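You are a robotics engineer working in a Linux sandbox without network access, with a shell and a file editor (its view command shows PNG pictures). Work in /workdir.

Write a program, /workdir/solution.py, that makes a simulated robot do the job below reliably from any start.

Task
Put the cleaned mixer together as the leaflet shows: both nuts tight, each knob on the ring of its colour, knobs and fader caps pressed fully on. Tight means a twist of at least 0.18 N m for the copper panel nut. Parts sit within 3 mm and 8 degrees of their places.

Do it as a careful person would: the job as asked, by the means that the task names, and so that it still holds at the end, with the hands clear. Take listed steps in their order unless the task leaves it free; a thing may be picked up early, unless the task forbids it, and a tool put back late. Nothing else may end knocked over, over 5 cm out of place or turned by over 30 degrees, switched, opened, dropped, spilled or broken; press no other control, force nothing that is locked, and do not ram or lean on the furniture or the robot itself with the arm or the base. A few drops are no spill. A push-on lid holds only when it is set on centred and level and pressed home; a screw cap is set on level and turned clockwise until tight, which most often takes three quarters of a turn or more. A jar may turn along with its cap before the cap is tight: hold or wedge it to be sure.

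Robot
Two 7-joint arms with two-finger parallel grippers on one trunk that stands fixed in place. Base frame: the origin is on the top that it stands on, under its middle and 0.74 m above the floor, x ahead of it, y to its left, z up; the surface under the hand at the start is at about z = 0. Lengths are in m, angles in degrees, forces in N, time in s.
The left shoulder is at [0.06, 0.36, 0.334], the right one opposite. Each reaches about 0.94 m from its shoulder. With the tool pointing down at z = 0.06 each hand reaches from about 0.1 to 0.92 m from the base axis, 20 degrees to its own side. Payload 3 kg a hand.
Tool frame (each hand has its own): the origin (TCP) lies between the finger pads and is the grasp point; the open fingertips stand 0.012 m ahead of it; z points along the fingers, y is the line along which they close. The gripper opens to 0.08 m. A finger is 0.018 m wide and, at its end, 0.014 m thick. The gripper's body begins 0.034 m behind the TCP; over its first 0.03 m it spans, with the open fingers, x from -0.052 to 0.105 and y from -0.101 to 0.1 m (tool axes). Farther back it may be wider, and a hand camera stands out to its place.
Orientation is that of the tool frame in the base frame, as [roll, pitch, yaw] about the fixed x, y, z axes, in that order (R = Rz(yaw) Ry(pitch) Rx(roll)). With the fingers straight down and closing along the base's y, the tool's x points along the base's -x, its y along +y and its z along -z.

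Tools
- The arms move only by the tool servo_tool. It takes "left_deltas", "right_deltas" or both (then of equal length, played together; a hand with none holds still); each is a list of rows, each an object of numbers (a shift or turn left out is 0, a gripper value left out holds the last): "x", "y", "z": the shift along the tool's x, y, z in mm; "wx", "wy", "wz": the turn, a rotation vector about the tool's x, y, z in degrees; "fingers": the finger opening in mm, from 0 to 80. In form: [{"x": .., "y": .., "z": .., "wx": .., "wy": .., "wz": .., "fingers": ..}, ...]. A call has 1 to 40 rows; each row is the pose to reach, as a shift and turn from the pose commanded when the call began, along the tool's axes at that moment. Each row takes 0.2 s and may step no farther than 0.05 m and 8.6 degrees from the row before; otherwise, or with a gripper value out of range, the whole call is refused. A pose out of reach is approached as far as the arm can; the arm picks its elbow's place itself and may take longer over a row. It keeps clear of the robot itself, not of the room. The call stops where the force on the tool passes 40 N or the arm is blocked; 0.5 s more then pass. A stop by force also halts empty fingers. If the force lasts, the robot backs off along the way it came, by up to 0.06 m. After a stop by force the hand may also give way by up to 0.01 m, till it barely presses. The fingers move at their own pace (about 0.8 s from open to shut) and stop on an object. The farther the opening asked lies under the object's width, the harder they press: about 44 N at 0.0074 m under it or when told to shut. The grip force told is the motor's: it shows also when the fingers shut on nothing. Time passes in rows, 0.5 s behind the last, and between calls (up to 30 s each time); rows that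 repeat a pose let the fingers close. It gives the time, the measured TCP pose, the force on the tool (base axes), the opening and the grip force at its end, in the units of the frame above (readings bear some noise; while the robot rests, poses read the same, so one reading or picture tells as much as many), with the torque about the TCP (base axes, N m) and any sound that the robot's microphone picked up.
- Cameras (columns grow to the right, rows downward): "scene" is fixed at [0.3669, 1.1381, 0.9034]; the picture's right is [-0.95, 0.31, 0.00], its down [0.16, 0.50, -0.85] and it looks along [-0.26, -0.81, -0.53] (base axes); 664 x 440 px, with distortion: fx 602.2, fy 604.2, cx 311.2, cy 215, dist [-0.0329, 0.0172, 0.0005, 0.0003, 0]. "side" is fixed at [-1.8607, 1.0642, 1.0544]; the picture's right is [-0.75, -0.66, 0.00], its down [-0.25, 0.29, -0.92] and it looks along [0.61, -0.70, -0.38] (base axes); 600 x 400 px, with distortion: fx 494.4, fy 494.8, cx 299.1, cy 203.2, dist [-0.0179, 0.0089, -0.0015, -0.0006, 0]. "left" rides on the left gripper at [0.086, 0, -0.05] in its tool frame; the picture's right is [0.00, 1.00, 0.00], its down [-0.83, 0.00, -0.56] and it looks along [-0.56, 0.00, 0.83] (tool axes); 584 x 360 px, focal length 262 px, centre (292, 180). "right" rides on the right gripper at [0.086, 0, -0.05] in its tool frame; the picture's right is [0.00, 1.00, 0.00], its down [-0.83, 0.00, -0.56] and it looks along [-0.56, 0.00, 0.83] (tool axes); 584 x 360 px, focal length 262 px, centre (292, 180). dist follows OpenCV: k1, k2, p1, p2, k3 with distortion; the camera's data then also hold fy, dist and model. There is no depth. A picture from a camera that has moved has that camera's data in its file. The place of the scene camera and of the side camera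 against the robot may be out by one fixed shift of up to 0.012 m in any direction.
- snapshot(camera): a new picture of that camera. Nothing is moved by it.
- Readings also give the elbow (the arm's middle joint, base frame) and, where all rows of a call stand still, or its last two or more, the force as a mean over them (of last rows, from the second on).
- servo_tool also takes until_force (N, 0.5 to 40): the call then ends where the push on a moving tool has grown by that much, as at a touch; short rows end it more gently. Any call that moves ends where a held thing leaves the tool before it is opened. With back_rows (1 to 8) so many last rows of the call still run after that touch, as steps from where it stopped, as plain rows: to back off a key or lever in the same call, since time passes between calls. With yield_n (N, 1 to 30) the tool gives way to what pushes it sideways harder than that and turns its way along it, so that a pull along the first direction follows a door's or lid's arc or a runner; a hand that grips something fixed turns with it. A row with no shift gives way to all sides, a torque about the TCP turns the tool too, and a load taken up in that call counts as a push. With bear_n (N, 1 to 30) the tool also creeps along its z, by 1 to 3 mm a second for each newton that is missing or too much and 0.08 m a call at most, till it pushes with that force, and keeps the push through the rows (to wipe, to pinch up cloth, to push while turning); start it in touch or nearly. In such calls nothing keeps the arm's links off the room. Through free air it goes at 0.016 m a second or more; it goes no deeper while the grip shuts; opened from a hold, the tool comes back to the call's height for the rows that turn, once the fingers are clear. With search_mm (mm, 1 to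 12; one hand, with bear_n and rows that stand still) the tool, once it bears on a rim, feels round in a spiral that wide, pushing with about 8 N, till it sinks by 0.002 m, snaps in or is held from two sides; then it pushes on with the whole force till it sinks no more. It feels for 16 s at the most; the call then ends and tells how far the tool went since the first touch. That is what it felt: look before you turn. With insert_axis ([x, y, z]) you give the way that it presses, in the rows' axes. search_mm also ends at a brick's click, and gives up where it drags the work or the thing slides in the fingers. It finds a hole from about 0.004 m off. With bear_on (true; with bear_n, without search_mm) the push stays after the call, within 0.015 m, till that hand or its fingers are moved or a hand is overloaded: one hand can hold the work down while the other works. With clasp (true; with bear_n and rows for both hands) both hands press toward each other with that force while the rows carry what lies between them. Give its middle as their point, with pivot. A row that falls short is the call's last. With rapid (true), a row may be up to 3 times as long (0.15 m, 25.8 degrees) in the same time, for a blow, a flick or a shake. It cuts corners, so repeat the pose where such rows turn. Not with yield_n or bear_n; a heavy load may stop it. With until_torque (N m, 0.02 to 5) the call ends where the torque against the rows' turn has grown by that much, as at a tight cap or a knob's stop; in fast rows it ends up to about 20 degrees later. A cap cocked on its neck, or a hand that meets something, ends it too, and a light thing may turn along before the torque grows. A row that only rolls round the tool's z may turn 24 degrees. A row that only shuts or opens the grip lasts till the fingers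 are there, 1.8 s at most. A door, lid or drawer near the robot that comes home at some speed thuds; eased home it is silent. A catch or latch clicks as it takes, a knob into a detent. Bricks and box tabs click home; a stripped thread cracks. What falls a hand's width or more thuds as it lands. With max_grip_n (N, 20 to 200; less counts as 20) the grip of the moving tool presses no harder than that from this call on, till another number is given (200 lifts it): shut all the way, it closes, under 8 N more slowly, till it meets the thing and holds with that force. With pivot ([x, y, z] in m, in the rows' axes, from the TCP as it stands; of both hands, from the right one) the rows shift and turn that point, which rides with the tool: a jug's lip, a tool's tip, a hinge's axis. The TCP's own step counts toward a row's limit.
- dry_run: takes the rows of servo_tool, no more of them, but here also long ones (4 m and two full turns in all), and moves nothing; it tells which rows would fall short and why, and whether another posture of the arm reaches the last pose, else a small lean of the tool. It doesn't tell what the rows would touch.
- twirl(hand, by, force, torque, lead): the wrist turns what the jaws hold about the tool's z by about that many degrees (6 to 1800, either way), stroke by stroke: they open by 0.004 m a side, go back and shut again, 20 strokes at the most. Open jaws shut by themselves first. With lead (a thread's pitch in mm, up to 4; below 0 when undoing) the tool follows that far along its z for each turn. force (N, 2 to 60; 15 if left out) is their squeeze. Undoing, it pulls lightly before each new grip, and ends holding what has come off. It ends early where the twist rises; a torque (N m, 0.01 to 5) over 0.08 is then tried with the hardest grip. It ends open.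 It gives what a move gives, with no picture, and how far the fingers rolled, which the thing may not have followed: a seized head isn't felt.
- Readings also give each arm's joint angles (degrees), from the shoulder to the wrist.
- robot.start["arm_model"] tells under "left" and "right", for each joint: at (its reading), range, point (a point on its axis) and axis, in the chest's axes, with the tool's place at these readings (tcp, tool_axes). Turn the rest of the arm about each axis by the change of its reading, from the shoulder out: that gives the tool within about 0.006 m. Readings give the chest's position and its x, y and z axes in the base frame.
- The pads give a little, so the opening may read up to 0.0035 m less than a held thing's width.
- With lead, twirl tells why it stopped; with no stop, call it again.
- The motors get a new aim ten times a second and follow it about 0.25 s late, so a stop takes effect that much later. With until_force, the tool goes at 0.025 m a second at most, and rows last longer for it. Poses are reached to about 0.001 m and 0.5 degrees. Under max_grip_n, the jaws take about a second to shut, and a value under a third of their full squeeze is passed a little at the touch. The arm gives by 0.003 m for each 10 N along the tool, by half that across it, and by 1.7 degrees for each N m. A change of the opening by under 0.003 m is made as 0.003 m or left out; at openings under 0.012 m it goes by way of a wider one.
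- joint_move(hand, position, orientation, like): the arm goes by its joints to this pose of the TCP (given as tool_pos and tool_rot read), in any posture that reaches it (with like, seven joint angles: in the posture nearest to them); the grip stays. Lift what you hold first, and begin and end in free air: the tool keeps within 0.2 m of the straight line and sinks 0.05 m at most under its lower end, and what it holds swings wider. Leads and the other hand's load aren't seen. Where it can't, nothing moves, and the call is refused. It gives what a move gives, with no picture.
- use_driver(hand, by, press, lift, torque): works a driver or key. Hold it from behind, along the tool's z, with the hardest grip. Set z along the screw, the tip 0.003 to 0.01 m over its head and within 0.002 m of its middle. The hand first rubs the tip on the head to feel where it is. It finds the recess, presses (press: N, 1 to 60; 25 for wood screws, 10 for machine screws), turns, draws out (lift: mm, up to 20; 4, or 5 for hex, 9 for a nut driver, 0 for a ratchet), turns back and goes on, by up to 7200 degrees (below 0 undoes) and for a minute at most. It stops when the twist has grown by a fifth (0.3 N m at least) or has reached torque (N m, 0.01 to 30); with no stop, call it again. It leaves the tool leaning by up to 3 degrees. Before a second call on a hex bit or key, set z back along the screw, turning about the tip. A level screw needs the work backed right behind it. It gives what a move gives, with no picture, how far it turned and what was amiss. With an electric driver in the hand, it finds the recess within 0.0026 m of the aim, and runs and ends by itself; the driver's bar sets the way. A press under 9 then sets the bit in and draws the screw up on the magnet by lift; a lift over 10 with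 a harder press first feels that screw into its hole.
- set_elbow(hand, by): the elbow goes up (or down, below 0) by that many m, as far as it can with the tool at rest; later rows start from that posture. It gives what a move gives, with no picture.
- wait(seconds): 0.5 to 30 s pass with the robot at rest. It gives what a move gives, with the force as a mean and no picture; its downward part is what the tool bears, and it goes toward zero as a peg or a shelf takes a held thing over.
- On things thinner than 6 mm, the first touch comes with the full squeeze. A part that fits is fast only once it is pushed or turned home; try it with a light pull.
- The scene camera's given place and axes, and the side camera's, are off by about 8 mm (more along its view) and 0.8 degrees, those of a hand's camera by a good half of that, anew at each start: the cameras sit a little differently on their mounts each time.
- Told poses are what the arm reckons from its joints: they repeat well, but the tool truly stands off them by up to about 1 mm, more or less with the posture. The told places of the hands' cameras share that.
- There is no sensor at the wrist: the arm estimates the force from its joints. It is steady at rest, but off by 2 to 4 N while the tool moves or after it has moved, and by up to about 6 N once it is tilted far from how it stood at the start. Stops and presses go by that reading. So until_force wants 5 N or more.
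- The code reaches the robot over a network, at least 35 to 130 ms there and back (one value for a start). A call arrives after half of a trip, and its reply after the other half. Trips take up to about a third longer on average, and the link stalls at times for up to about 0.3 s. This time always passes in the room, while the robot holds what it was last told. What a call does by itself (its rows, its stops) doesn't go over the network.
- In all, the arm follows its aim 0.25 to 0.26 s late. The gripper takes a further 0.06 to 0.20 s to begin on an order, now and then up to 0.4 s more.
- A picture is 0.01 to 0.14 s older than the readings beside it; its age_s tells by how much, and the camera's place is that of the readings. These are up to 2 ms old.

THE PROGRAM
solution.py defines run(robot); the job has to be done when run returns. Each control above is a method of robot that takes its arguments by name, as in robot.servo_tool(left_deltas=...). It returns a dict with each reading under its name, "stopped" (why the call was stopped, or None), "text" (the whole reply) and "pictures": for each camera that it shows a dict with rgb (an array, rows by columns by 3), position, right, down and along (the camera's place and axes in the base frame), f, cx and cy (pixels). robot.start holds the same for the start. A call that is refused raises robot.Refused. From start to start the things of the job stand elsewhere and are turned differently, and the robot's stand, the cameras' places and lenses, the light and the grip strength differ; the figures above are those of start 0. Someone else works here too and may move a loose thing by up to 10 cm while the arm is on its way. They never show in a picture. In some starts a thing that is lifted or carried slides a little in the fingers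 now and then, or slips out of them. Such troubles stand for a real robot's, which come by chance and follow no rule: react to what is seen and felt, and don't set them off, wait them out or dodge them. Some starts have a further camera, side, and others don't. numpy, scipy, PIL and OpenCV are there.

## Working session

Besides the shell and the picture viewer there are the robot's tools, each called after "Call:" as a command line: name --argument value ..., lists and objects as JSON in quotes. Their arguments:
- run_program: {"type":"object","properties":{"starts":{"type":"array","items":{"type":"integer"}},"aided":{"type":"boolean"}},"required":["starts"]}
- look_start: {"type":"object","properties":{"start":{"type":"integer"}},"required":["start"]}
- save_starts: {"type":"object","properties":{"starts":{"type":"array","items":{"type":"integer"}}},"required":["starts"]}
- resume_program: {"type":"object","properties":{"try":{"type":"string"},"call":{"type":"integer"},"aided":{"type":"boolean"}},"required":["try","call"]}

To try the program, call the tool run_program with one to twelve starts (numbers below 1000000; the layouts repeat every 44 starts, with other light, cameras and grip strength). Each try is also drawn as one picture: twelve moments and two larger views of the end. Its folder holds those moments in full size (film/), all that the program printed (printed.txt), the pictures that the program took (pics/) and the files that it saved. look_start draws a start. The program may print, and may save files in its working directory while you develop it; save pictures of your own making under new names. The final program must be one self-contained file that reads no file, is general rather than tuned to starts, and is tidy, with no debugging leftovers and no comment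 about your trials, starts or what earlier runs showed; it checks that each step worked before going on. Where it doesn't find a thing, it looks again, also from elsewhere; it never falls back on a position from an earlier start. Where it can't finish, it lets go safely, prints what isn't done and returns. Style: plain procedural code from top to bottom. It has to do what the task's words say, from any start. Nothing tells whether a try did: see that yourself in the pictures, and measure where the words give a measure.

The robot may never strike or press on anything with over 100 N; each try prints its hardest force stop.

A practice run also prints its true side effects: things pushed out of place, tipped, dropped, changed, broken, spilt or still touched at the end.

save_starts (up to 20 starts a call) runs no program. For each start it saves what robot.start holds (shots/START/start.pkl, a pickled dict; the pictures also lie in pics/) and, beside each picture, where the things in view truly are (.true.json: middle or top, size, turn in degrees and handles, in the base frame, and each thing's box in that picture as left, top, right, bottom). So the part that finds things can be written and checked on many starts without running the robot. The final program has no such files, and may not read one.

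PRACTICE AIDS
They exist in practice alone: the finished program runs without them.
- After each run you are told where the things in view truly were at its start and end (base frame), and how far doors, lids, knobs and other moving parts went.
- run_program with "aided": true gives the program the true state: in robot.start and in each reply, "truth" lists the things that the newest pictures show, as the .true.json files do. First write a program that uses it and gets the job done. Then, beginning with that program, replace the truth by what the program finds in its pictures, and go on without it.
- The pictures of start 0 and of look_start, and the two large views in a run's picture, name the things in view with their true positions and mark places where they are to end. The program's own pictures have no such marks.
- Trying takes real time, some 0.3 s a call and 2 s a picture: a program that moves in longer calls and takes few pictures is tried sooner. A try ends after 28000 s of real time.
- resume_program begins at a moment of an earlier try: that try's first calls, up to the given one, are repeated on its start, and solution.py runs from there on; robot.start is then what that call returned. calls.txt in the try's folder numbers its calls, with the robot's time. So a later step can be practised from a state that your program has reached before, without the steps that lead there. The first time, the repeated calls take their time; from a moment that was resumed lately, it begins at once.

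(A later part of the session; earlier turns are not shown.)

```bash
cd /workdir && cat src/50_parts.py src/60_travel.py
```

```text
# ------------------------------------------------------------------ the small parts
# A skin has one row per surface point: place (3), normal (3), area, and whether it belongs to the part's mark.
# The origin is the middle of the part and z points to its top.

def lathe(profile, step=1.2):
    """Skin of a round part from its outline: (radius, height, mark) from the top's middle to the bottom's."""
    rows = []
    for (r0, z0, mark), (r1, z1, _) in zip(profile, profile[1:]):
        length = np.hypot(r1 - r0, z1 - z0)
        bands = max(1, round(length / step))
        for s in (np.arange(bands) + 0.5) / bands:
            r, z = r0 + s * (r1 - r0), z0 + s * (z1 - z0)
            count = max(4, round(2 * np.pi * r / step))
            for a in (np.arange(count) + s * bands / 2) * 2 * np.pi / count:
                out, up = (z0 - z1) / length, (r1 - r0) / length
                rows.append([r * np.cos(a), r * np.sin(a), z, out * np.cos(a), out * np.sin(a), up,
                             2 * np.pi * r / count * length / bands, mark])
    return np.array(rows) * [MM, MM, MM, 1, 1, 1, 1, 1]


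def brick(size, stripe, step=1.15):
    """Skin of a box with a stripe across its top."""
    rows = []
    for k in range(3):
        u, v = (np.linspace(-n / 2, n / 2, 2 * round(n / step) + 1)[1::2] for n in (size[(k + 1) % 3], size[(k + 2) % 3]))
        for side in (-1, 1):
            for a in u:
                for b in v:
                    point = np.roll([side * size[k] / 2, a, b], k)
                    rows.append(np.r_[point * MM, side * np.eye(3)[k], (u[1] - u[0]) * (v[1] - v[0]),
                                      k == 2 and side > 0 and abs(point[0]) < stripe / 2])
    return np.array(rows)


KNOB_SKIN = lathe([(0, 9, 1), (5, 9, 0), (7.8, 9, 0), (8.4, -9, 0), (0, -9, 0)])
SKIN = {'nut': lathe([(0, 7, 1), (2.8, 7, 0), (11.8, 7, 0), (11.8, -3, 0), (6, -7, 0), (2.8, -7, 1), (0, -7, 0)], 1.4),
        'blue': KNOB_SKIN, 'white': KNOB_SKIN, 'cap': brick((22, 14, 15), 3)}
SIZE = {kind: np.array(size) * MM for kind, size in
        {'nut': (24, 24, 14), 'blue': (17, 17, 18), 'white': (17, 17, 18), 'cap': (22, 14, 15)}.items()}
BODY = {'card': [corners(b) for b in CARD_BODY], 'panel': [corners(b) for b in PANEL_BODY],
        **{kind: [skin[::3, :3]] for kind, skin in SKIN.items()}}
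CHANCE = np.random.default_rng(0)


def hues(rgb):
    """Per kind of part, how much each pixel has its colour, with the least that counts."""
    light = np.log(rgb + 6)
    red, yellow = light[..., 0] - light[..., 1], light[..., 1] - light[..., 2]
    glare = ramp(rgb.mean(-1), 155, 190) * ramp(yellow, 0.03, 0.09)
    return {'nut': (np.maximum(np.minimum(red - 0.3 * yellow, 0.8 * yellow + 0.05), 0.32 * glare), 0.2),
            'cap': (red - yellow, 0.25),
            'blue': (np.minimum(-yellow, 0.8 * (red - yellow) + 0.3), 0.15),
            'white': (-np.abs(red + yellow - 0.03) - 0.5 * np.abs(red - yellow), -0.25)}


def pixel_rays(view, pixels, depth):
    uv = (pixels - view['centre']) / view['f']
    return apply(eye(view), np.concatenate([uv, np.ones(uv.shape[:-1] + (1,))], -1) * depth)


def evidence(view, kind, centre):
    """For the picture's patch round a part: how much each pixel speaks for its body and for its mark (-1 to 1)."""
    depth = apply(inv(eye(view)), centre)[2]
    scale = view['f'] / max(depth, 0.05) * MM
    half = int(32 * scale)
    corner = np.round(project(view, centre)) - half
    pixels = corner + np.stack(np.meshgrid(*[np.arange(2 * half + 1)] * 2), -1)
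    seen = visible(view, pixel_rays(view, pixels.reshape(-1, 2), depth)).reshape(pixels.shape[:2])
    radius = norm(pixels - corner - half) / scale
    if seen[radius < 12].mean() < 0.35 or not seen[radius > 20].any():
        return None
    rgb = sample(view['rgb'], pixels)
    hue, least = hues(rgb)[kind]
    inside, outside = np.percentile(hue[seen & (radius < 12)], 80), np.percentile(hue[seen & (radius > 20)], 65)
    middle = np.clip(0.5 * (inside + outside), least - 0.15, least + 0.2)
    own = ramp(hue, *(middle + np.array([-1, 1]) * np.clip(0.25 * (inside - outside), 0.025, 0.1)))
    shine = rgb.min(-1) if kind in ('blue', 'cap') else rgb.mean(-1)
    core = seen & (radius < 12) & (own > 0.5)
    level = np.percentile(shine[core], 70 if kind == 'white' else 50) if core.any() else 100
    if kind in ('blue', 'cap'):
        near = cv2.blur(own, (int(7 * scale) | 1,) * 2)
        mark = ramp(shine / (level + 8), 1.25, 1.9) * ramp(cv2.dilate(near, np.ones((int(7 * scale) | 1,) * 2)), 0.2, 0.4)
        mark *= ramp(rgb[..., 2] / rgb[..., 1], 0.8, 0.9)
    else:
        mark = ramp(shine / level, 0.75, 0.5) * (ramp(hue, -0.6, -0.35) if kind == 'white' else 1)
    body = 2 * own - 1 if kind == 'nut' else 2 * own * (1 - mark) - 1
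    mark = 2 * mark - 1
    return {'corner': corner, 'body': np.float32(body * seen), 'mark': np.float32(mark * seen), 'depth': depth,
            'seen': np.float32(seen), 'view': view}


def cover(patch, skin, places, turns):
    """For many poses at once: the evidence under the part's image, and the most that it could be."""
    view = patch['view']
    camera = inv(eye(view))
    R, t = np.float32(camera[:3, :3] @ turns).transpose(0, 2, 1), np.float32(apply(camera, places))[:, None]
    skin = np.float32(skin)
    points, normals = skin[:, :3] @ R + t, skin[:, 3:6] @ R
    depth = points[..., 2]
    area = np.maximum(-(points * normals).sum(-1), 0) * skin[:, 6] * (patch['depth'] ** 2 / depth ** 3)
    pixels = points[..., :2] / depth[..., None] * view['f'] + np.float32(view['centre'] - patch['corner'])
    body, mark, seen = np.moveaxis(sample(np.dstack([patch[k] for k in ('body', 'mark', 'seen')]), pixels), -1, 0)
    total = skin[:, 6].sum() / 4
    return (area * np.where(skin[:, 7] > 0, 1.5 * mark, body)).sum(1) / total, (area * seen).sum(1) / total


def lean(kind, turns):
    """How far (degrees) the part leans from the nearest way in which it can lie flat."""
    up = np.abs(turns[..., 2, :])
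    flat = up.max(-1) if kind == 'cap' else np.maximum(up[..., 2], norm(up[..., :2]))
    return np.degrees(np.arccos(np.clip(flat, 0, 1)))


def improve(score, T, spread, rounds, count):
    """Random search round the pose, with a spread (mm and degrees, base axes) that narrows from round to round."""
    place, rot = T[:3, 3], T[:3, :3]
    for k in range(rounds):
        steps = CHANCE.normal(size=(count, 6)) * np.r_[np.multiply(spread[:3], MM), np.radians(spread[3:])] * 0.78 ** k
        steps[0] = 0
        step = steps[np.argsort(-score(place + steps[:, :3], spin(steps[:, 3:]) @ rot))[:max(2, count // 12)]].mean(0)
        place, rot = place + step[:3], spin(step[3:]) @ rot
    return score(place[None], rot[None])[0], pose(place, rot)


def ways_to_lie(kind):
    if kind == 'cap':
        return [turn('z', yaw) @ turn(axis, angle) for axis, angle, span in (('x', 0, 180), ('x', 180, 180), ('x', 90, 360), ('y', 90, 360))
                for yaw in range(0, span, 45)]
    return [np.eye(3), turn('x', 180)] + [turn('z', yaw) @ turn('x', 90) for yaw in range(0, 360, 45)]


def agreement(view, part):
    """How well the part stands out at its pose in the view (up to 1), or None if the view doesn't show the place."""
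    T, skin = part['pose'], SKIN[part['kind']]
    patch = evidence(view, part['kind'], T[:3, 3])
    if patch is None:
        return None
    found, most = cover(patch, skin, T[None, :3, 3], T[None, :3, :3])
    outside = np.ones(patch['seen'].shape, np.uint8)
    cv2.fillConvexPoly(outside, cv2.convexHull(np.int32(np.round(project(view, apply(T, skin[:, :3])) - patch['corner']))), 0)
    away = cv2.distanceTransform(outside, cv2.DIST_L2, 3) * patch['depth'] / view['f']
    ring = (away > 2.5 * MM) & (away < 10 * MM) & (patch['seen'] > 0)
    return found[0] / most[0] - 0.75 * (patch['body'][ring].mean() + 1) if most[0] > 0.3 and ring.any() else None


def fit_part(part, views, heights):
    """Finds how a loose part lies, from the views that show it."""
    kind, skin, centre = part['kind'], SKIN[part['kind']], part['pose'][:3, 3]
    patches = sorted(filter(None, (evidence(view, kind, centre) for view in views)), key=lambda p: p['depth'])[:3]
    if not patches:
        return
    weights = np.array([p['depth'] ** -2 for p in patches])

    def gaps(places, turns):
        return headroom(heights, skin[::5, :3] @ turns.transpose(0, 2, 1) + places[:, None])

    def score(places, turns, every=1):
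        seen = sum(w * cover(p, skin[::every], places, turns)[0] for w, p in zip(weights, patches)) / weights.sum()
        return seen - 0.012 * np.minimum(np.abs(gaps(places, turns)) / MM, 4) - 0.004 * np.minimum(lean(kind, turns), 12)

    floor = ground(heights, centre)
    starts = [pose((*centre[:2], floor - (skin[:, :3] @ rot[2]).min()), rot) for rot in ways_to_lie(kind)] + [part['pose']]
    rough = [improve(lambda p, r: score(p, r, 3), T, (3, 3, 1, 3, 3, 16), 5, 30) for T in starts]
    rough.sort(key=lambda r: -r[0])
    fine = [improve(score, T, spread, 12, 48) for _, T in rough[:3] for spread in ((1, 1, 1, 2, 2, 8), (2, 2, 3, 16, 16, 12))]
    T = max(fine, key=lambda r: r[0])[1]
    alike = [T @ pose(rot=turn('x', angle)) for angle in range(0, 360, 90 if kind == 'cap' else 180)]
    T = max((improve(score, T, (0.7, 0.7, 0.7, 4, 4, 4), 8, 48) for T in alike), key=lambda r: r[0])[1]
    if lean(kind, T[:3, :3]) < 7:
        T = squared(kind, T, UP)
        sink = gaps(T[None, :3, 3], T[None, :3, :3])[0]
        if abs(sink) < 4 * MM:
            T = improve(score, raised(T, -sink), (0.8, 0.8, 0, 0, 0, 3), 8, 36)[1]
    part['pose'] = T


def squared(kind, T, direction):
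    """The part turned by the least angle that makes it lie flat against a face that looks in the direction."""
    own = direction @ T[:3, :3]
    if kind == 'cap' or abs(own[2]) > 0.7:
        axis = np.eye(3)[np.argmax(np.abs(own))] * np.sign(own[np.argmax(np.abs(own))])
    else:
        axis = unit(own * (1, 1, 0))
    return pose(T[:3, 3], spin(swing(T[:3, :3] @ axis, direction)) @ T[:3, :3])


def spots(view, kind, z):
    """Places on the level z where a patch of the kind's colour and size stands out, with how well it does."""
    cell = 1.5 * MM
    middle = on_level(view, view['centre'], z)
    places = np.stack(np.broadcast_arrays(*[middle[i] + np.expand_dims(np.arange(-230, 231) * cell, i) for i in (0, 1)], z), -1)
    pixels = project(view, places)
    hue, least = hues(sample(view['rgb'], pixels))[kind]
    seen = visible(view, places[::3, ::3].reshape(-1, 3)).reshape(154, 154)
    seen = cv2.erode(cv2.resize(np.float32(seen), hue.shape), np.ones((9, 9))) > 0.99
    around = cv2.blur(np.float32(hue), (41, 41))
    own = np.float32(ramp(hue, least - 0.03, least + 0.03) * ramp(hue - around, 0.02, 0.08))
    radius = norm(np.stack(np.meshgrid(*[np.arange(-17, 18)] * 2), -1)) * cell
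    core, ring = radius < 0.45 * SIZE[kind][:2].mean(), (radius > 0.019) & (radius < 0.025)
    score = cv2.filter2D(own, -1, np.float32(core / core.sum() - 1.5 * ring / ring.sum())) * seen
    score = cv2.GaussianBlur(np.float32(score), (0, 0), 1)
    peaks = (score == cv2.dilate(score, np.ones((17, 17)))) & (score > 0.35)
    return sorted(zip(score[peaks], places[peaks]), key=lambda s: -s[0])


# ------------------------------------------------------------------ getting about

def lattice(x, y, z, step):
    """Points that fill three ranges in mm."""
    axes = [np.linspace(low, high, int(np.ceil((high - low) / step)) + 1) for low, high in (x, y, z)]
    return np.stack(np.meshgrid(*axes), -1).reshape(-1, 3) * MM


PALM = np.vstack([lattice((-22, 22), (-102, 102), (-34, -34), 8), lattice((-52, -52), (-17, 17), (-82, -45), 10),
                  lattice((-44, -28), (-17, 17), (-45, -45), 10), lattice((30, 100), (-14, 14), (-49, -49), 10),
                  lattice((112, 112), (-14, 14), (-68, -68), 10)] +
                 [lattice((x, x), (-102, 102), (z, z), 12) for x, z in ((-28, -60), (28, -60), (-33, -100), (33, -100))])
FINGER = np.vstack([lattice((-9, 9), (0, 14), (12, 12), 4.7), lattice((-9, 9), (0, 14), (0, 0), 7),
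                    lattice((-10, 10), (5, 19), (-10, -10), 7), lattice((-11, 11), (12, 26), (-20, -20), 7)])
BALL = 0.072 * unit([p for p in lattice((-3, 3), (-3, 3), (-3, 0), 1) if np.abs(p).max() > 2.5 * MM])


def hull(width, kind=None, held=None):
    """Points on the hand, and on the thing that it holds, in the tool's frame."""
    finger = FINGER + (0, width / 2, 0)
    return np.vstack([PALM, finger, finger * (1, -1, 1)] + ([apply(held, p) for p in BODY[kind]] if kind else []))


def wrist_points(hand, T):
    """The middles of the last joint and of the wrist, and how far the wrist is from the shoulder."""
    shoulder, back = np.array([0.06, 0.36 * SIDE[hand], 0.334]), apply(T, (0, 0, -0.207))
    wrist = back + 0.088 * unit(np.cross(T[:3, 2], np.cross(shoulder - back, T[:3, 2])))
    return back, wrist, norm(wrist - shoulder)


def clearance(hand, T, points, heights):
    back, wrist, _ = wrist_points(hand, T)
    return headroom(heights, np.vstack([apply(T, points), back + BALL, wrist + BALL]))


def strain(hand, T):
    """How awkward the pose is for the arm: 0 for easy, 1 and more for hopeless."""
    stretch, hand_points = wrist_points(hand, T)[2], apply(T, PALM)
    column = min(norm(from_shoulder(h, hand_points.T).T).min() for h in HANDS)
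    return max(0, (0.27 - stretch) / 0.08, (stretch - 0.66) / 0.05, (0.115 - column) / 0.022,
               (abs(wrist_at(hand, T) + 45) - 120) / 35)


def kept_out(hand, T):
    """The pose pushed away from both arms' columns, to where the tool can turn as it likes."""
    for column, least in ((OTHER[hand], 0.24), (hand, 0.33)):
        out = from_shoulder(column, T[:3, 3])
        T = pose((*(unit(out) * max(0, least - norm(out))), 0)) @ T
    return T


def route(hand, start, goal, points, heights):
    """Poses from above the start to above the goal that pass round the columns and over everything else."""
    keys = [start]
    if np.greater(gap(start, goal), (0.08, 20)).any():
        keys += [kept_out(hand, T) for T in path(hand, kept_out(hand, start), [kept_out(hand, goal)], 0.035)]
        keys.insert(1, kept_out(hand, start))
    poses = [start]
    for key in keys[1:] + [goal]:
        if np.greater(gap(poses[-1], key), (2 * MM, 1)).any() or key is goal:
            poses += path(hand, poses[-1], [key], 0.035)
    levels = np.array([T[2, 3] + 0.014 - clearance(hand, T, points, heights) for T in poses])
    levels = [max(levels[max(0, k - 2):k + 3].max(), T[2, 3]) for k, T in enumerate(poses)]
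    return [raised(T, z - T[2, 3]) for T, z in zip(poses, levels)]


def skyline(without=None):
    """The height map for travel: generous, and above any loose part that has not been seen."""
    return np.maximum(relief(0.014, [without]), 0.04)


def travel(robot, hand, goal, thing=None, held=None, fingers=None):
    """Takes the hand to the goal, or straight above it; returns why it stopped short, or None."""
    make_way(robot, hand)
    points = hull(max(opening(hand), fingers or 0), thing and thing['kind'], held)
    poses = route(hand, tool(hand), goal, points, skyline(thing))
    stop = poses[0][2, 3] > tool(hand)[2, 3] + 8 * MM and move(robot, {hand: poses[0]}, 0.025)
    stop = stop or move(robot, {hand: poses[1:]}, 0.04, fingers)
    if stop: note('travel stopped', hand, short(stop), show(tool(hand)), 'goal', show(goal))
    return stop or None


def park_pose(hand):
    return downward((0.36, 0.62 * SIDE[hand], 0.28), 20 * SIDE[hand])


def park(robot, hand):
    for _ in range(3):
        if gap(tool(hand), park_pose(hand))[0] < 0.08:
            return
        poses = route(hand, tool(hand), park_pose(hand), hull(opening(hand)), skyline())
        if move(robot, {hand: raised(poses[0], 0.02)}, 0.025) or move(robot, {hand: poses[1:]}, 0.045):
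            rise(robot, hand, 0.06)


def make_way(robot, hand):
    park(robot, OTHER[hand])


def can_follow(robot, hand, stops):
    """Whether the arm can go from stop to stop, coming down to each from above."""
    make_way(robot, hand)
    poses, start, heights = [], tool(hand), skyline()
    for stop in stops:
        way = route(hand, start, stop, hull(0.04), heights)
        poses += way[:-1:int(np.ceil(len(way) / (36 // len(stops) - 2)))] + [way[-1], stop]
        start = stop
    reply = robot.dry_run(**{hand + '_deltas': rows_for(hand, poses)})
    if 'every row' not in reply['text']: note('  dry run fails', hand, [show(T) for T in stops], extra_text(reply)[:150])
    return 'every row' in reply['text']
```

```bash
cd /workdir && cat src/70_find.py src/80_handle.py
```

```text
# ------------------------------------------------------------------ finding things

SURE = 0.33         # the agreement from which a small part counts as seen
MEASURED = {}       # per hand and name: the pose of the case or the seated panel as that hand sees it


def hand_for(xyz):
    return 'left' if xyz[1] > 0 else 'right'


def view_of(robot, hand, target, distance, yaw=0, pitch=25):
    travel(robot, hand, viewpoint(target, distance, yaw, pitch), fingers=0.08)
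    return look(robot, hand)


def find_layout(robot):
    """Finds the case, the leaflet and the panel roughly; gives the views, or None."""
    move(robot, {hand: pose((-0.08, 0, 0.03)) @ tool(hand) for hand in HANDS})
    views = []
    for left, right, pitch in ((0.14, -0.32, 20), (0.33, -0.1, 26), (0.05, -0.45, 14)):
        move(robot, {hand: viewpoint((0.44, y, 0), 0.37, 0, pitch) for hand, y in zip(HANDS, (left, right))}, fingers=0.08)
        views += [look(robot, hand) for hand in HANDS]
        rough, score = max((match(view, CASE, BOARD_Z + RAIL_Z)[0] for view in views), key=lambda r: r[1])
        panel = next((T for T in (panel_in(view, PANEL_Z) for view in views) if T is not None), None)
        note('layout', show(rough), score, panel is not None and show(panel))
        if score > 0.55 and panel is not None:
            case = case_near(views, rough)[0]
            SCENE.update(case=case, leaflet=leaflet_in(views, case), rest=panel, panel={'kind': 'panel', 'pose': panel})
            note('case', show(case), 'leaflet', show(SCENE['leaflet']))
            return views
    return None


def find_panel(robot, hand):
    """Looks for the panel round where it was last."""
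    centre = SCENE['panel']['pose'][:3, 3]
    for distance, yaw, pitch in ((0.28, 0, 28), (0.36, -25, 20), (0.36, 25, 30)):
        view = view_of(robot, hand, centre, distance, yaw, pitch)
        for z in (centre[2], PANEL_Z, BOARD_Z + RIM_Z + 0.01):
            T = panel_in(view, z)
            if T is not None:
                SCENE['panel']['pose'] = T
                return True
    return False


def calibrate(robot, hand):
    """Finds how the hand's camera sits, by viewing the panel from four sides."""
    for attempt in range(4):
        panel = SCENE['panel']['pose']
        facing = bearing(hand, panel[:3, 3]) + 8 * attempt
        views = [view_of(robot, hand, panel[:3, 3], 0.21, facing + SIDE[hand] * yaw, pitch)
                 for yaw, pitch in ((0, 15), (-60, 5), (-120, 25), (55, 10))]
        result = mount_from(views, panel)
        if result:
            MOUNT[hand], SCENE['panel']['pose'] = result
            return True
        find_panel(robot, hand)
    return False


def measure(robot, hand, name):
    """The pose of the case or of the seated panel, as exactly as this hand can tell."""
    rough = SCENE['case'] if name == 'case' else SCENE['panel']['pose']
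    for height in (0.12, 0.15, 0.1):
        if (hand, name) in MEASURED:
            break
        views = []
        for y in (-0.04, 0.04):
            travel(robot, hand, rough @ downward((0, y, height), 0, 8), fingers=0.08)
            views.append(look(robot, hand))
        T, share = case_near(views, rough) if name == 'case' else fit(views, PANEL, rough, (20, 20, 10, 0.5, 0.5, 10))
        note('measured', name, hand, show(T), round(share, 2))
        if share > (0.85 if name == 'case' else 0.4):
            MEASURED[hand, name] = T
    return MEASURED.get((hand, name))


def add_cards(view, levels=(BOARD_Z,)):
    """Brings the list of loose cards up to date with what the view shows."""
    for card in list(SCENE['cards']):
        if visible(view, apply(card['pose'], CARD['edges'][:, :3])).mean() > 0.9 and card_near(view, card['pose']) is None:
            drop_from(SCENE['cards'], card)
    for z in levels:
        for rough, score in match(view, CARD, z + PCB, 5):
            T = card_near(view, rough) if score > 0.35 else None
            if T is not None and all(gap(T, card['pose'])[0] > 0.015 for card in SCENE['cards'] + SCENE['fitted']):
                SCENE['cards'].append({'kind': 'card', 'pose': T})
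    note('cards', [show(c['pose']) for c in SCENE['cards']])


def drop_from(things, thing):
    things[:] = [other for other in things if other is not thing]


def find_cards(robot, near, count=1):
    """Looks for loose cards, first near the place given and then all over the board."""
    board = apply(SCENE['case'], [(0, y, 0) for y in (-0.3, -0.05, -0.5, 0.25)])
    for target, yaw, pitch in [(near, 0, 28)] + [(p, yaw, pitch) for yaw, pitch in ((0, 30), (25, 15)) for p in board]:
        add_cards(view_of(robot, hand_for(target), (*target[:2], BOARD_Z), 0.3, yaw, pitch), (BOARD_Z, BOARD_Z + RIM_Z - 0.01))
        if len(SCENE['cards']) >= count:
            return True
    return False


def support(part, views):
    """How well the views that show its place bear the part out, the nearer ones counting more."""
    votes = [(agreement(view, part), norm(eye(view)[:3, 3] - part['pose'][:3, 3]) ** -2) for view in views]
    votes = [vote for vote in votes if vote[0] is not None]
    return np.average([v for v, _ in votes], weights=[w for _, w in votes]) if votes else None


def add_parts(views, z=0.015):
    """Brings the list of small loose parts up to date with what the views show."""
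    for part in list(SCENE['loose']):
        if support(part, views) is not None and support(part, views) < 0.1:
            drop_from(SCENE['loose'], part)
    heights, options = relief(without=SCENE['loose']), []
    sighted = [(score, kind, place, view) for view in views for kind in SKIN for score, place in spots(view, kind, z)]
    for _, kind, place, view in sorted(sighted, key=lambda spot: -spot[0]):
        level = ground(heights, place) + 0.009
        place = on_level(view, project(view, place), level)
        taken = [p for p in SCENE['loose'] + SCENE['fitted'] if p['kind'] != 'card'] + [p for p in options if p['kind'] == kind]
        if abs(level - z) > 0.016 or min(norm(from_shoulder(hand, place)) for hand in HANDS) < 0.1 \
                or any(norm((p['pose'][:3, 3] - place)[:2]) < 0.014 for p in taken):
            continue
        part = {'kind': kind, 'pose': pose(place), 'views': views}
        if (support(part, views) or 0) > -0.25:
            fit_part(part, views, heights)
            part['sure'] = support(part, views) or 0
            options.append(part)
    for part in sorted(options, key=lambda p: -p['sure']):
        if part['sure'] > SURE and all(gap(part['pose'], p['pose'])[0] > 0.014 for p in SCENE['loose']):
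            SCENE['loose'].append(part)
            note('  found', part['kind'], show(part['pose']), round(part['sure'], 2))
        elif part['sure'] > 0.2: note('  rejected', part['kind'], show(part['pose']), round(part['sure'], 2))


def loose(kind):
    return [thing for thing in SCENE['cards'] + SCENE['loose'] if thing['kind'] == kind]


def survey(robot, yaw=0, pitch=30, x=0.24):
    """Looks over the strip in front of the mixer."""
    views = []
    for hand, ys in (('left', (0.3, 0.08)), ('right', (-0.14, -0.36))):
        views += [view_of(robot, hand, (x, y, 0), 0.3, SIDE[hand] * yaw, pitch) for y in ys]
    add_parts(views)


def look_round(robot, place):
    """Looks for small parts round a place, on the mixer too."""
    hand, target = hand_for(place), (np.clip(place[0], 0.22, 0.46), place[1], 0.02)
    views = [view_of(robot, hand, target, 0.27, yaw, pitch) for yaw, pitch in ((-15, 32), (15, 18))]
    add_parts(views)
    add_parts(views, SCENE['panel']['pose'][2, 3] + 0.009)


def find_part(robot, kind, near):
    """Searches for a small part of the kind, further and further afield."""
    beside = apply(SCENE['case'], [(0, y, 0) for y in (0, -0.25, 0.25, -0.48)])
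    for search, arguments in [(look_round, [near]), (survey, [20, 24, 0.22])] + [(look_round, [p]) for p in beside]:
        search(robot, *arguments)
        if loose(kind):
            return True
    return False


def inspect(robot, hand, thing):
    """Has a close look at a thing and corrects its pose; tells whether it is there."""
    view = look(robot, hand)
    if thing['kind'] == 'panel':
        T, share = fit([view], PANEL, thing['pose'], FREE)
        T = T if share > 0.85 else None
    elif thing['kind'] == 'card':
        T = card_near(view, thing['pose'])
    else:
        thing['views'] = [view] + (thing['views'] if (agreement(view, thing) or 0) > 0.2 else [])
        fit_part(thing, thing['views'], relief(without=SCENE['loose']))
        thing['sure'] = agreement(view, thing) or 0
        T = thing['pose'] if thing['sure'] > SURE else None
    note('inspect', thing['kind'], T is not None and show(T), round(thing.get('sure', 0), 2), check(thing['kind'], T if T is not None else thing['pose']))
    if T is not None:
        thing['pose'] = T
    return T is not None


# ------------------------------------------------------------------ taking hold and letting go

PITCHES = np.array([0, 15, -15, 25, -24, 34, -28, 41, 47, 52])
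PITCHED = np.array([downward((0, 0, 0), 0, pitch)[:3, :3] for pitch in PITCHES])
SEAT_Z = {'card': PCB, 'panel': RIM_Z - RAIL_Z + PLATE, 'nut': 7 * MM, 'blue': 11 * MM, 'white': 11 * MM, 'cap': 10 * MM}
SYMMETRY = {'card': 360, 'panel': 360, 'nut': 5, 'blue': 5, 'white': 5, 'cap': 180}
STROKE = 90     # degrees that a nut is turned at a time


def seat_on(base, kind, place):
    return base @ pose((place[0] * MM, place[1] * MM, SEAT_Z[kind]))


def tool_at_seat(hand, kind, held, seat):
    options = [seat @ pose(rot=turn('z', angle)) @ inv(held) for angle in range(0, 360, SYMMETRY[kind])]
    wanted = yaw_of(seat) + (STROKE / 2 if kind == 'nut' else 0)
    return min(options, key=lambda T: abs(wrap(lean_and_roll(T)[1] - wanted)) + 0.1 * abs(wrist_at(hand, T) + 45))


def set_down_costs(kind, held):
    """For each pitch of the tool: how far from upright the held part would come to rest, as a cost."""
    turns = PITCHED @ held[:3, :3]
    leaning, quarters = lean(kind, turns), np.round(np.arccos(np.clip(turns[:, 2, 2], -1, 1)) / (np.pi / 2))
    return np.where(leaning < 25, 100 * quarters + 2 * leaning + 0.2 * np.abs(PITCHES), 1000)


def large_grasps(thing):
    """A card is held by its middle pot and the panel by a handle, over its centre of mass."""
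    if thing['kind'] == 'card':
        holds = [(abs(pitch) * 2 + yaw / 20, 14, downward((WHITE_X * MM, 0, (15 + abs(pitch) / 8) * MM), yaw, pitch))
                 for yaw in (0, 180) for pitch in (0, 14, -14)]
    else:
        holds = [(yaw / 4 - y / 10, 9, downward((0, y * MM, 24 * MM), yaw)) for yaw in (0, 180) for y in (92.5, -92.5)]
    return [{'cost': cost, 'tool': thing['pose'] @ hold, 'held': inv(hold), 'width': width * MM, 'opening': 0.03,
             'lift': 0.5 * MM, 'straight': True} for cost, width, hold in holds]


def small_grasps(part):
    """Straight from above, the part can be put on at once; held in any other way, it is first stood up elsewhere."""
    kind, P, grasps = part['kind'], part['pose'], []
    axis = P[:3, np.argmin(np.abs(P[2, :3])) if kind == 'cap' else 2]
    first = np.degrees(np.arctan2(axis[1], axis[0])) if abs(axis[2]) < 0.95 else 0
    for yaw in first + np.arange(0, 360, 15):
        across = turn('z', yaw)[:, 1]
        gripped = squared(kind, P, across)
        skew = gap(P, gripped)[1]
        span, width = (np.ptp(SKIN[kind][:, :3] @ (across @ T[:3, :3])) for T in (P, gripped))
        for pitch in PITCHES if skew < 35 else ():
            middle = downward(P[:3, 3], yaw, pitch) @ pose((0, 0, -7.5 * MM))
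            later = set_down_costs(kind, inv(middle) @ gripped)[(PITCHES > -28) & (PITCHES < 52)].min()
            for shift, play in ((0, 11), (0, 6), (4, 9), (-4, 9)):
                T = middle @ pose((shift * MM, 0, 0))
                straight = tilt_of(P) < 5 and skew < 5 and pitch == 0 and shift == 0
                cost = 4 * (11 - play) + (0.5 * width / MM if straight else 100 + later + 0.3 * abs(pitch) + 1.5 * skew + 3 * abs(shift))
                grasps.append({'cost': cost, 'tool': T, 'held': inv(T) @ gripped, 'width': width - MM, 'opening': span + play * MM,
                               'lift': P[2, 3] - 1.5 * MM - apply(T, FINGER)[:, 2].min(), 'straight': straight})
    return grasps


def effort(hand, T):
    """The cost of taking that hand to T."""
    busy = gap(tool(hand), park_pose(hand))[0] > 0.08
    return 50 * strain(hand, T) + (0 if busy else 8) + 0.08 * abs(wrist_at(hand, T) - wrist_at(hand, tool(hand))) + \
        0.1 * gap(tool(hand), T)[1] * (norm((tool(hand) - T)[:2, 3]) < 0.04)


def first_feasible(robot, options, thing, seat=None):
    """The cheapest option that has room and that the arm can follow. An option may be lifted a little for room."""
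    heights, failed = relief(2 * MM, [thing]), thing.setdefault('failed', [])
    ranked = [(option['cost'] + effort(hand, option['tool']), hand, option) for option in options if option['cost'] < 1000 for hand in option.get('hands', HANDS)]
    tries = 0
    for _, hand, option in sorted(ranked, key=lambda r: r[0]):
        points = hull(option['opening'])
        lift = max(0, 2 * MM - clearance(hand, option['tool'], points, heights))
        stops = [raised(option['tool'], lift)]
        if lift > option['lift'] or any(h == hand and np.less(gap(T, stops[0]), (0.015, 8)).all() for h, T in failed):
            continue
        if seat is not None and option['straight']:
            stops.append(tool_at_seat(hand, thing['kind'], option['held'], seat))
            if clearance(hand, stops[1], points, heights) < 0 and thing['kind'] in ('card', 'panel'):
                continue
        if max(strain(hand, T) for T in stops) >= 1:
            continue
        if can_follow(robot, hand, stops):
            return dict(option, hand=hand, tool=stops[0], held=inv(stops[0]) @ option['tool'] @ option['held'])
        failed.append((hand, stops[0]))
        tries += 1
        if tries > 30:
            break
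    return None


def pick_up(robot, thing, seat):
    """Takes hold of the thing. Gives the grasp, or else why not: 'blocked', 'gone' or 'missed'."""
    looked = None
    for _ in range(6):
        grasp = first_feasible(robot, (small_grasps if thing['kind'] in SKIN else large_grasps)(thing), thing, seat)
        if grasp is None:
            note('no grasp for', thing['kind'], show(thing['pose']))
            return 'blocked'
        hand, T = grasp['hand'], grasp['tool']
        note('grasp', thing['kind'], hand, describe(T), 'straight' if grasp['straight'] else 'move', 'cost %d' % grasp['cost'], 'open %.0f' % (grasp['opening'] / MM))
        if looked != hand or norm((tool(hand) - T)[:2, 3]) > 0.03 or gap(tool(hand), T)[1] > 32:
            if travel(robot, hand, raised(T, 0.06), fingers=0.06):
                thing['failed'].append((hand, T))
                rise(robot, hand, 0.03)
            elif inspect(robot, hand, thing):
                looked = hand
            else:
                return 'gone'
            continue
        move(robot, {hand: raised(T, tool(hand)[2, 3] - T[2, 3])}, 0.02, grasp['opening'])
        if lower(robot, hand, T, 0.005) < 3 * MM and norm((tool(hand) - T)[:2, 3]) < 3 * MM:
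            actual = inv(tool(hand)) @ T @ grasp['held']
            actual[1, 3] = grasp['held'][1, 3]
            grip(robot, hand, 0)
            note('gripped %.1f for %.1f' % (opening(hand) / MM, grasp['width'] / MM), NOW[hand + '_gripper_force'], 'off', (tool(hand) - T)[:3, 3] / MM)
            if abs(opening(hand) - grasp['width']) < (2.5 if grasp['straight'] else 8) * MM:
                return dict(grasp, held=actual)
            grip(robot, hand, grasp['opening'])
        else:
            thing['failed'].append((hand, T))
        rise(robot, hand, 0.06)
        looked = None
    return 'missed'


def carry(robot, grasp, thing, goal):
    """Takes the held thing to above the tool's goal; tells whether it got there."""
    for _ in range(2):
        stop = travel(robot, grasp['hand'], goal, thing, grasp['held'])
        if not stop or not still_held(robot, grasp):
            break
        rise(robot, grasp['hand'], 0.02)
    return not stop and still_held(robot, grasp)


def still_held(robot, grasp):
    if abs(opening(grasp['hand']) - grasp['width']) > 2.5 * MM:
        NOW.update(robot.wait(seconds=0.5))
    return holding(grasp['hand'])


def let_go(robot, grasp, play=9 * MM):
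    hand = grasp['hand']
    grip(robot, hand, opening(hand) + play, max_grip_n=200)
    rise(robot, hand, 0.045)


def free_places(part, room, radius):
    """Places on the board near the part, with that much room round them and that far from the arms' columns."""
    free = cv2.distanceTransform(np.uint8(relief(without=[part]) < BOARD_Z + 3 * MM), cv2.DIST_L2, 3) * MM
    places = apply(SCENE['case'], lattice((-165, 45), (-360, 360), (0, 0), 30))
    column = np.min([norm(from_shoulder(hand, places.T).T) for hand in HANDS], 0)
    costs = 100 * norm(places - part['pose'][:3, 3]) + 1500 * (np.maximum(room - ground(free, places), 0) + np.maximum(radius - column, 0))
    return [(costs[k], places[k]) for k in np.argsort(costs)[:8]]


def set_down(robot, grasp, part):
    """Puts a small part down where there is room, as near to upright as the hand can turn it."""
    hand, held, kind, options = grasp['hand'], grasp['held'], part['kind'], []
    rise(robot, hand, 0.04)
    for pitch, cost in zip(PITCHES, set_down_costs(kind, held)):
        for place_cost, place in free_places(part, *((0.13, 0.33) if cost > 90 or abs(pitch) > 30 else (0.06, 0.3))) if cost < 1000 else ():
            for yaw in range(-180, 180, 30):
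                T = downward((0, 0, 0), yaw, pitch)
                offset = np.r_[(T @ held)[:2, 3], apply(T @ held, BODY[kind][0])[:, 2].min()]
                options.append({'cost': cost + 0.3 * place_cost, 'tool': pose(np.r_[place[:2], BOARD_Z] - offset) @ T, 'held': held,
                                'opening': opening(hand) + 0.014, 'lift': 5 * MM, 'hands': [hand]})
    part['failed'] = []
    for _ in range(3):
        option = holding(hand) and first_feasible(robot, options, part)
        if option:
            note('set down', kind, describe(option['tool']), 'cost %d' % option['cost'])
            if carry(robot, grasp, part, raised(option['tool'], 0.03)):
                lower(robot, hand, option['tool'], 0.003, 0.5 * MM)
                break
            part['failed'].append((hand, option['tool']))
    else:
        put_under(robot, grasp, part)
    part.update(pose=squared(kind, tool(hand) @ held, UP), views=[], failed=[])
    arrived = holding(hand)
    let_go(robot, grasp, 0.014)
    return arrived


def put_under(robot, grasp, thing):
    """Lowers a held thing straight down till it rests on something."""
    hand = grasp['hand']
    if holding(hand):
        T = tool(hand)
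        lower(robot, hand, raised(T, -apply(T, hull(opening(hand), thing['kind'], grasp['held']))[:, 2].min()), 0.003)
```

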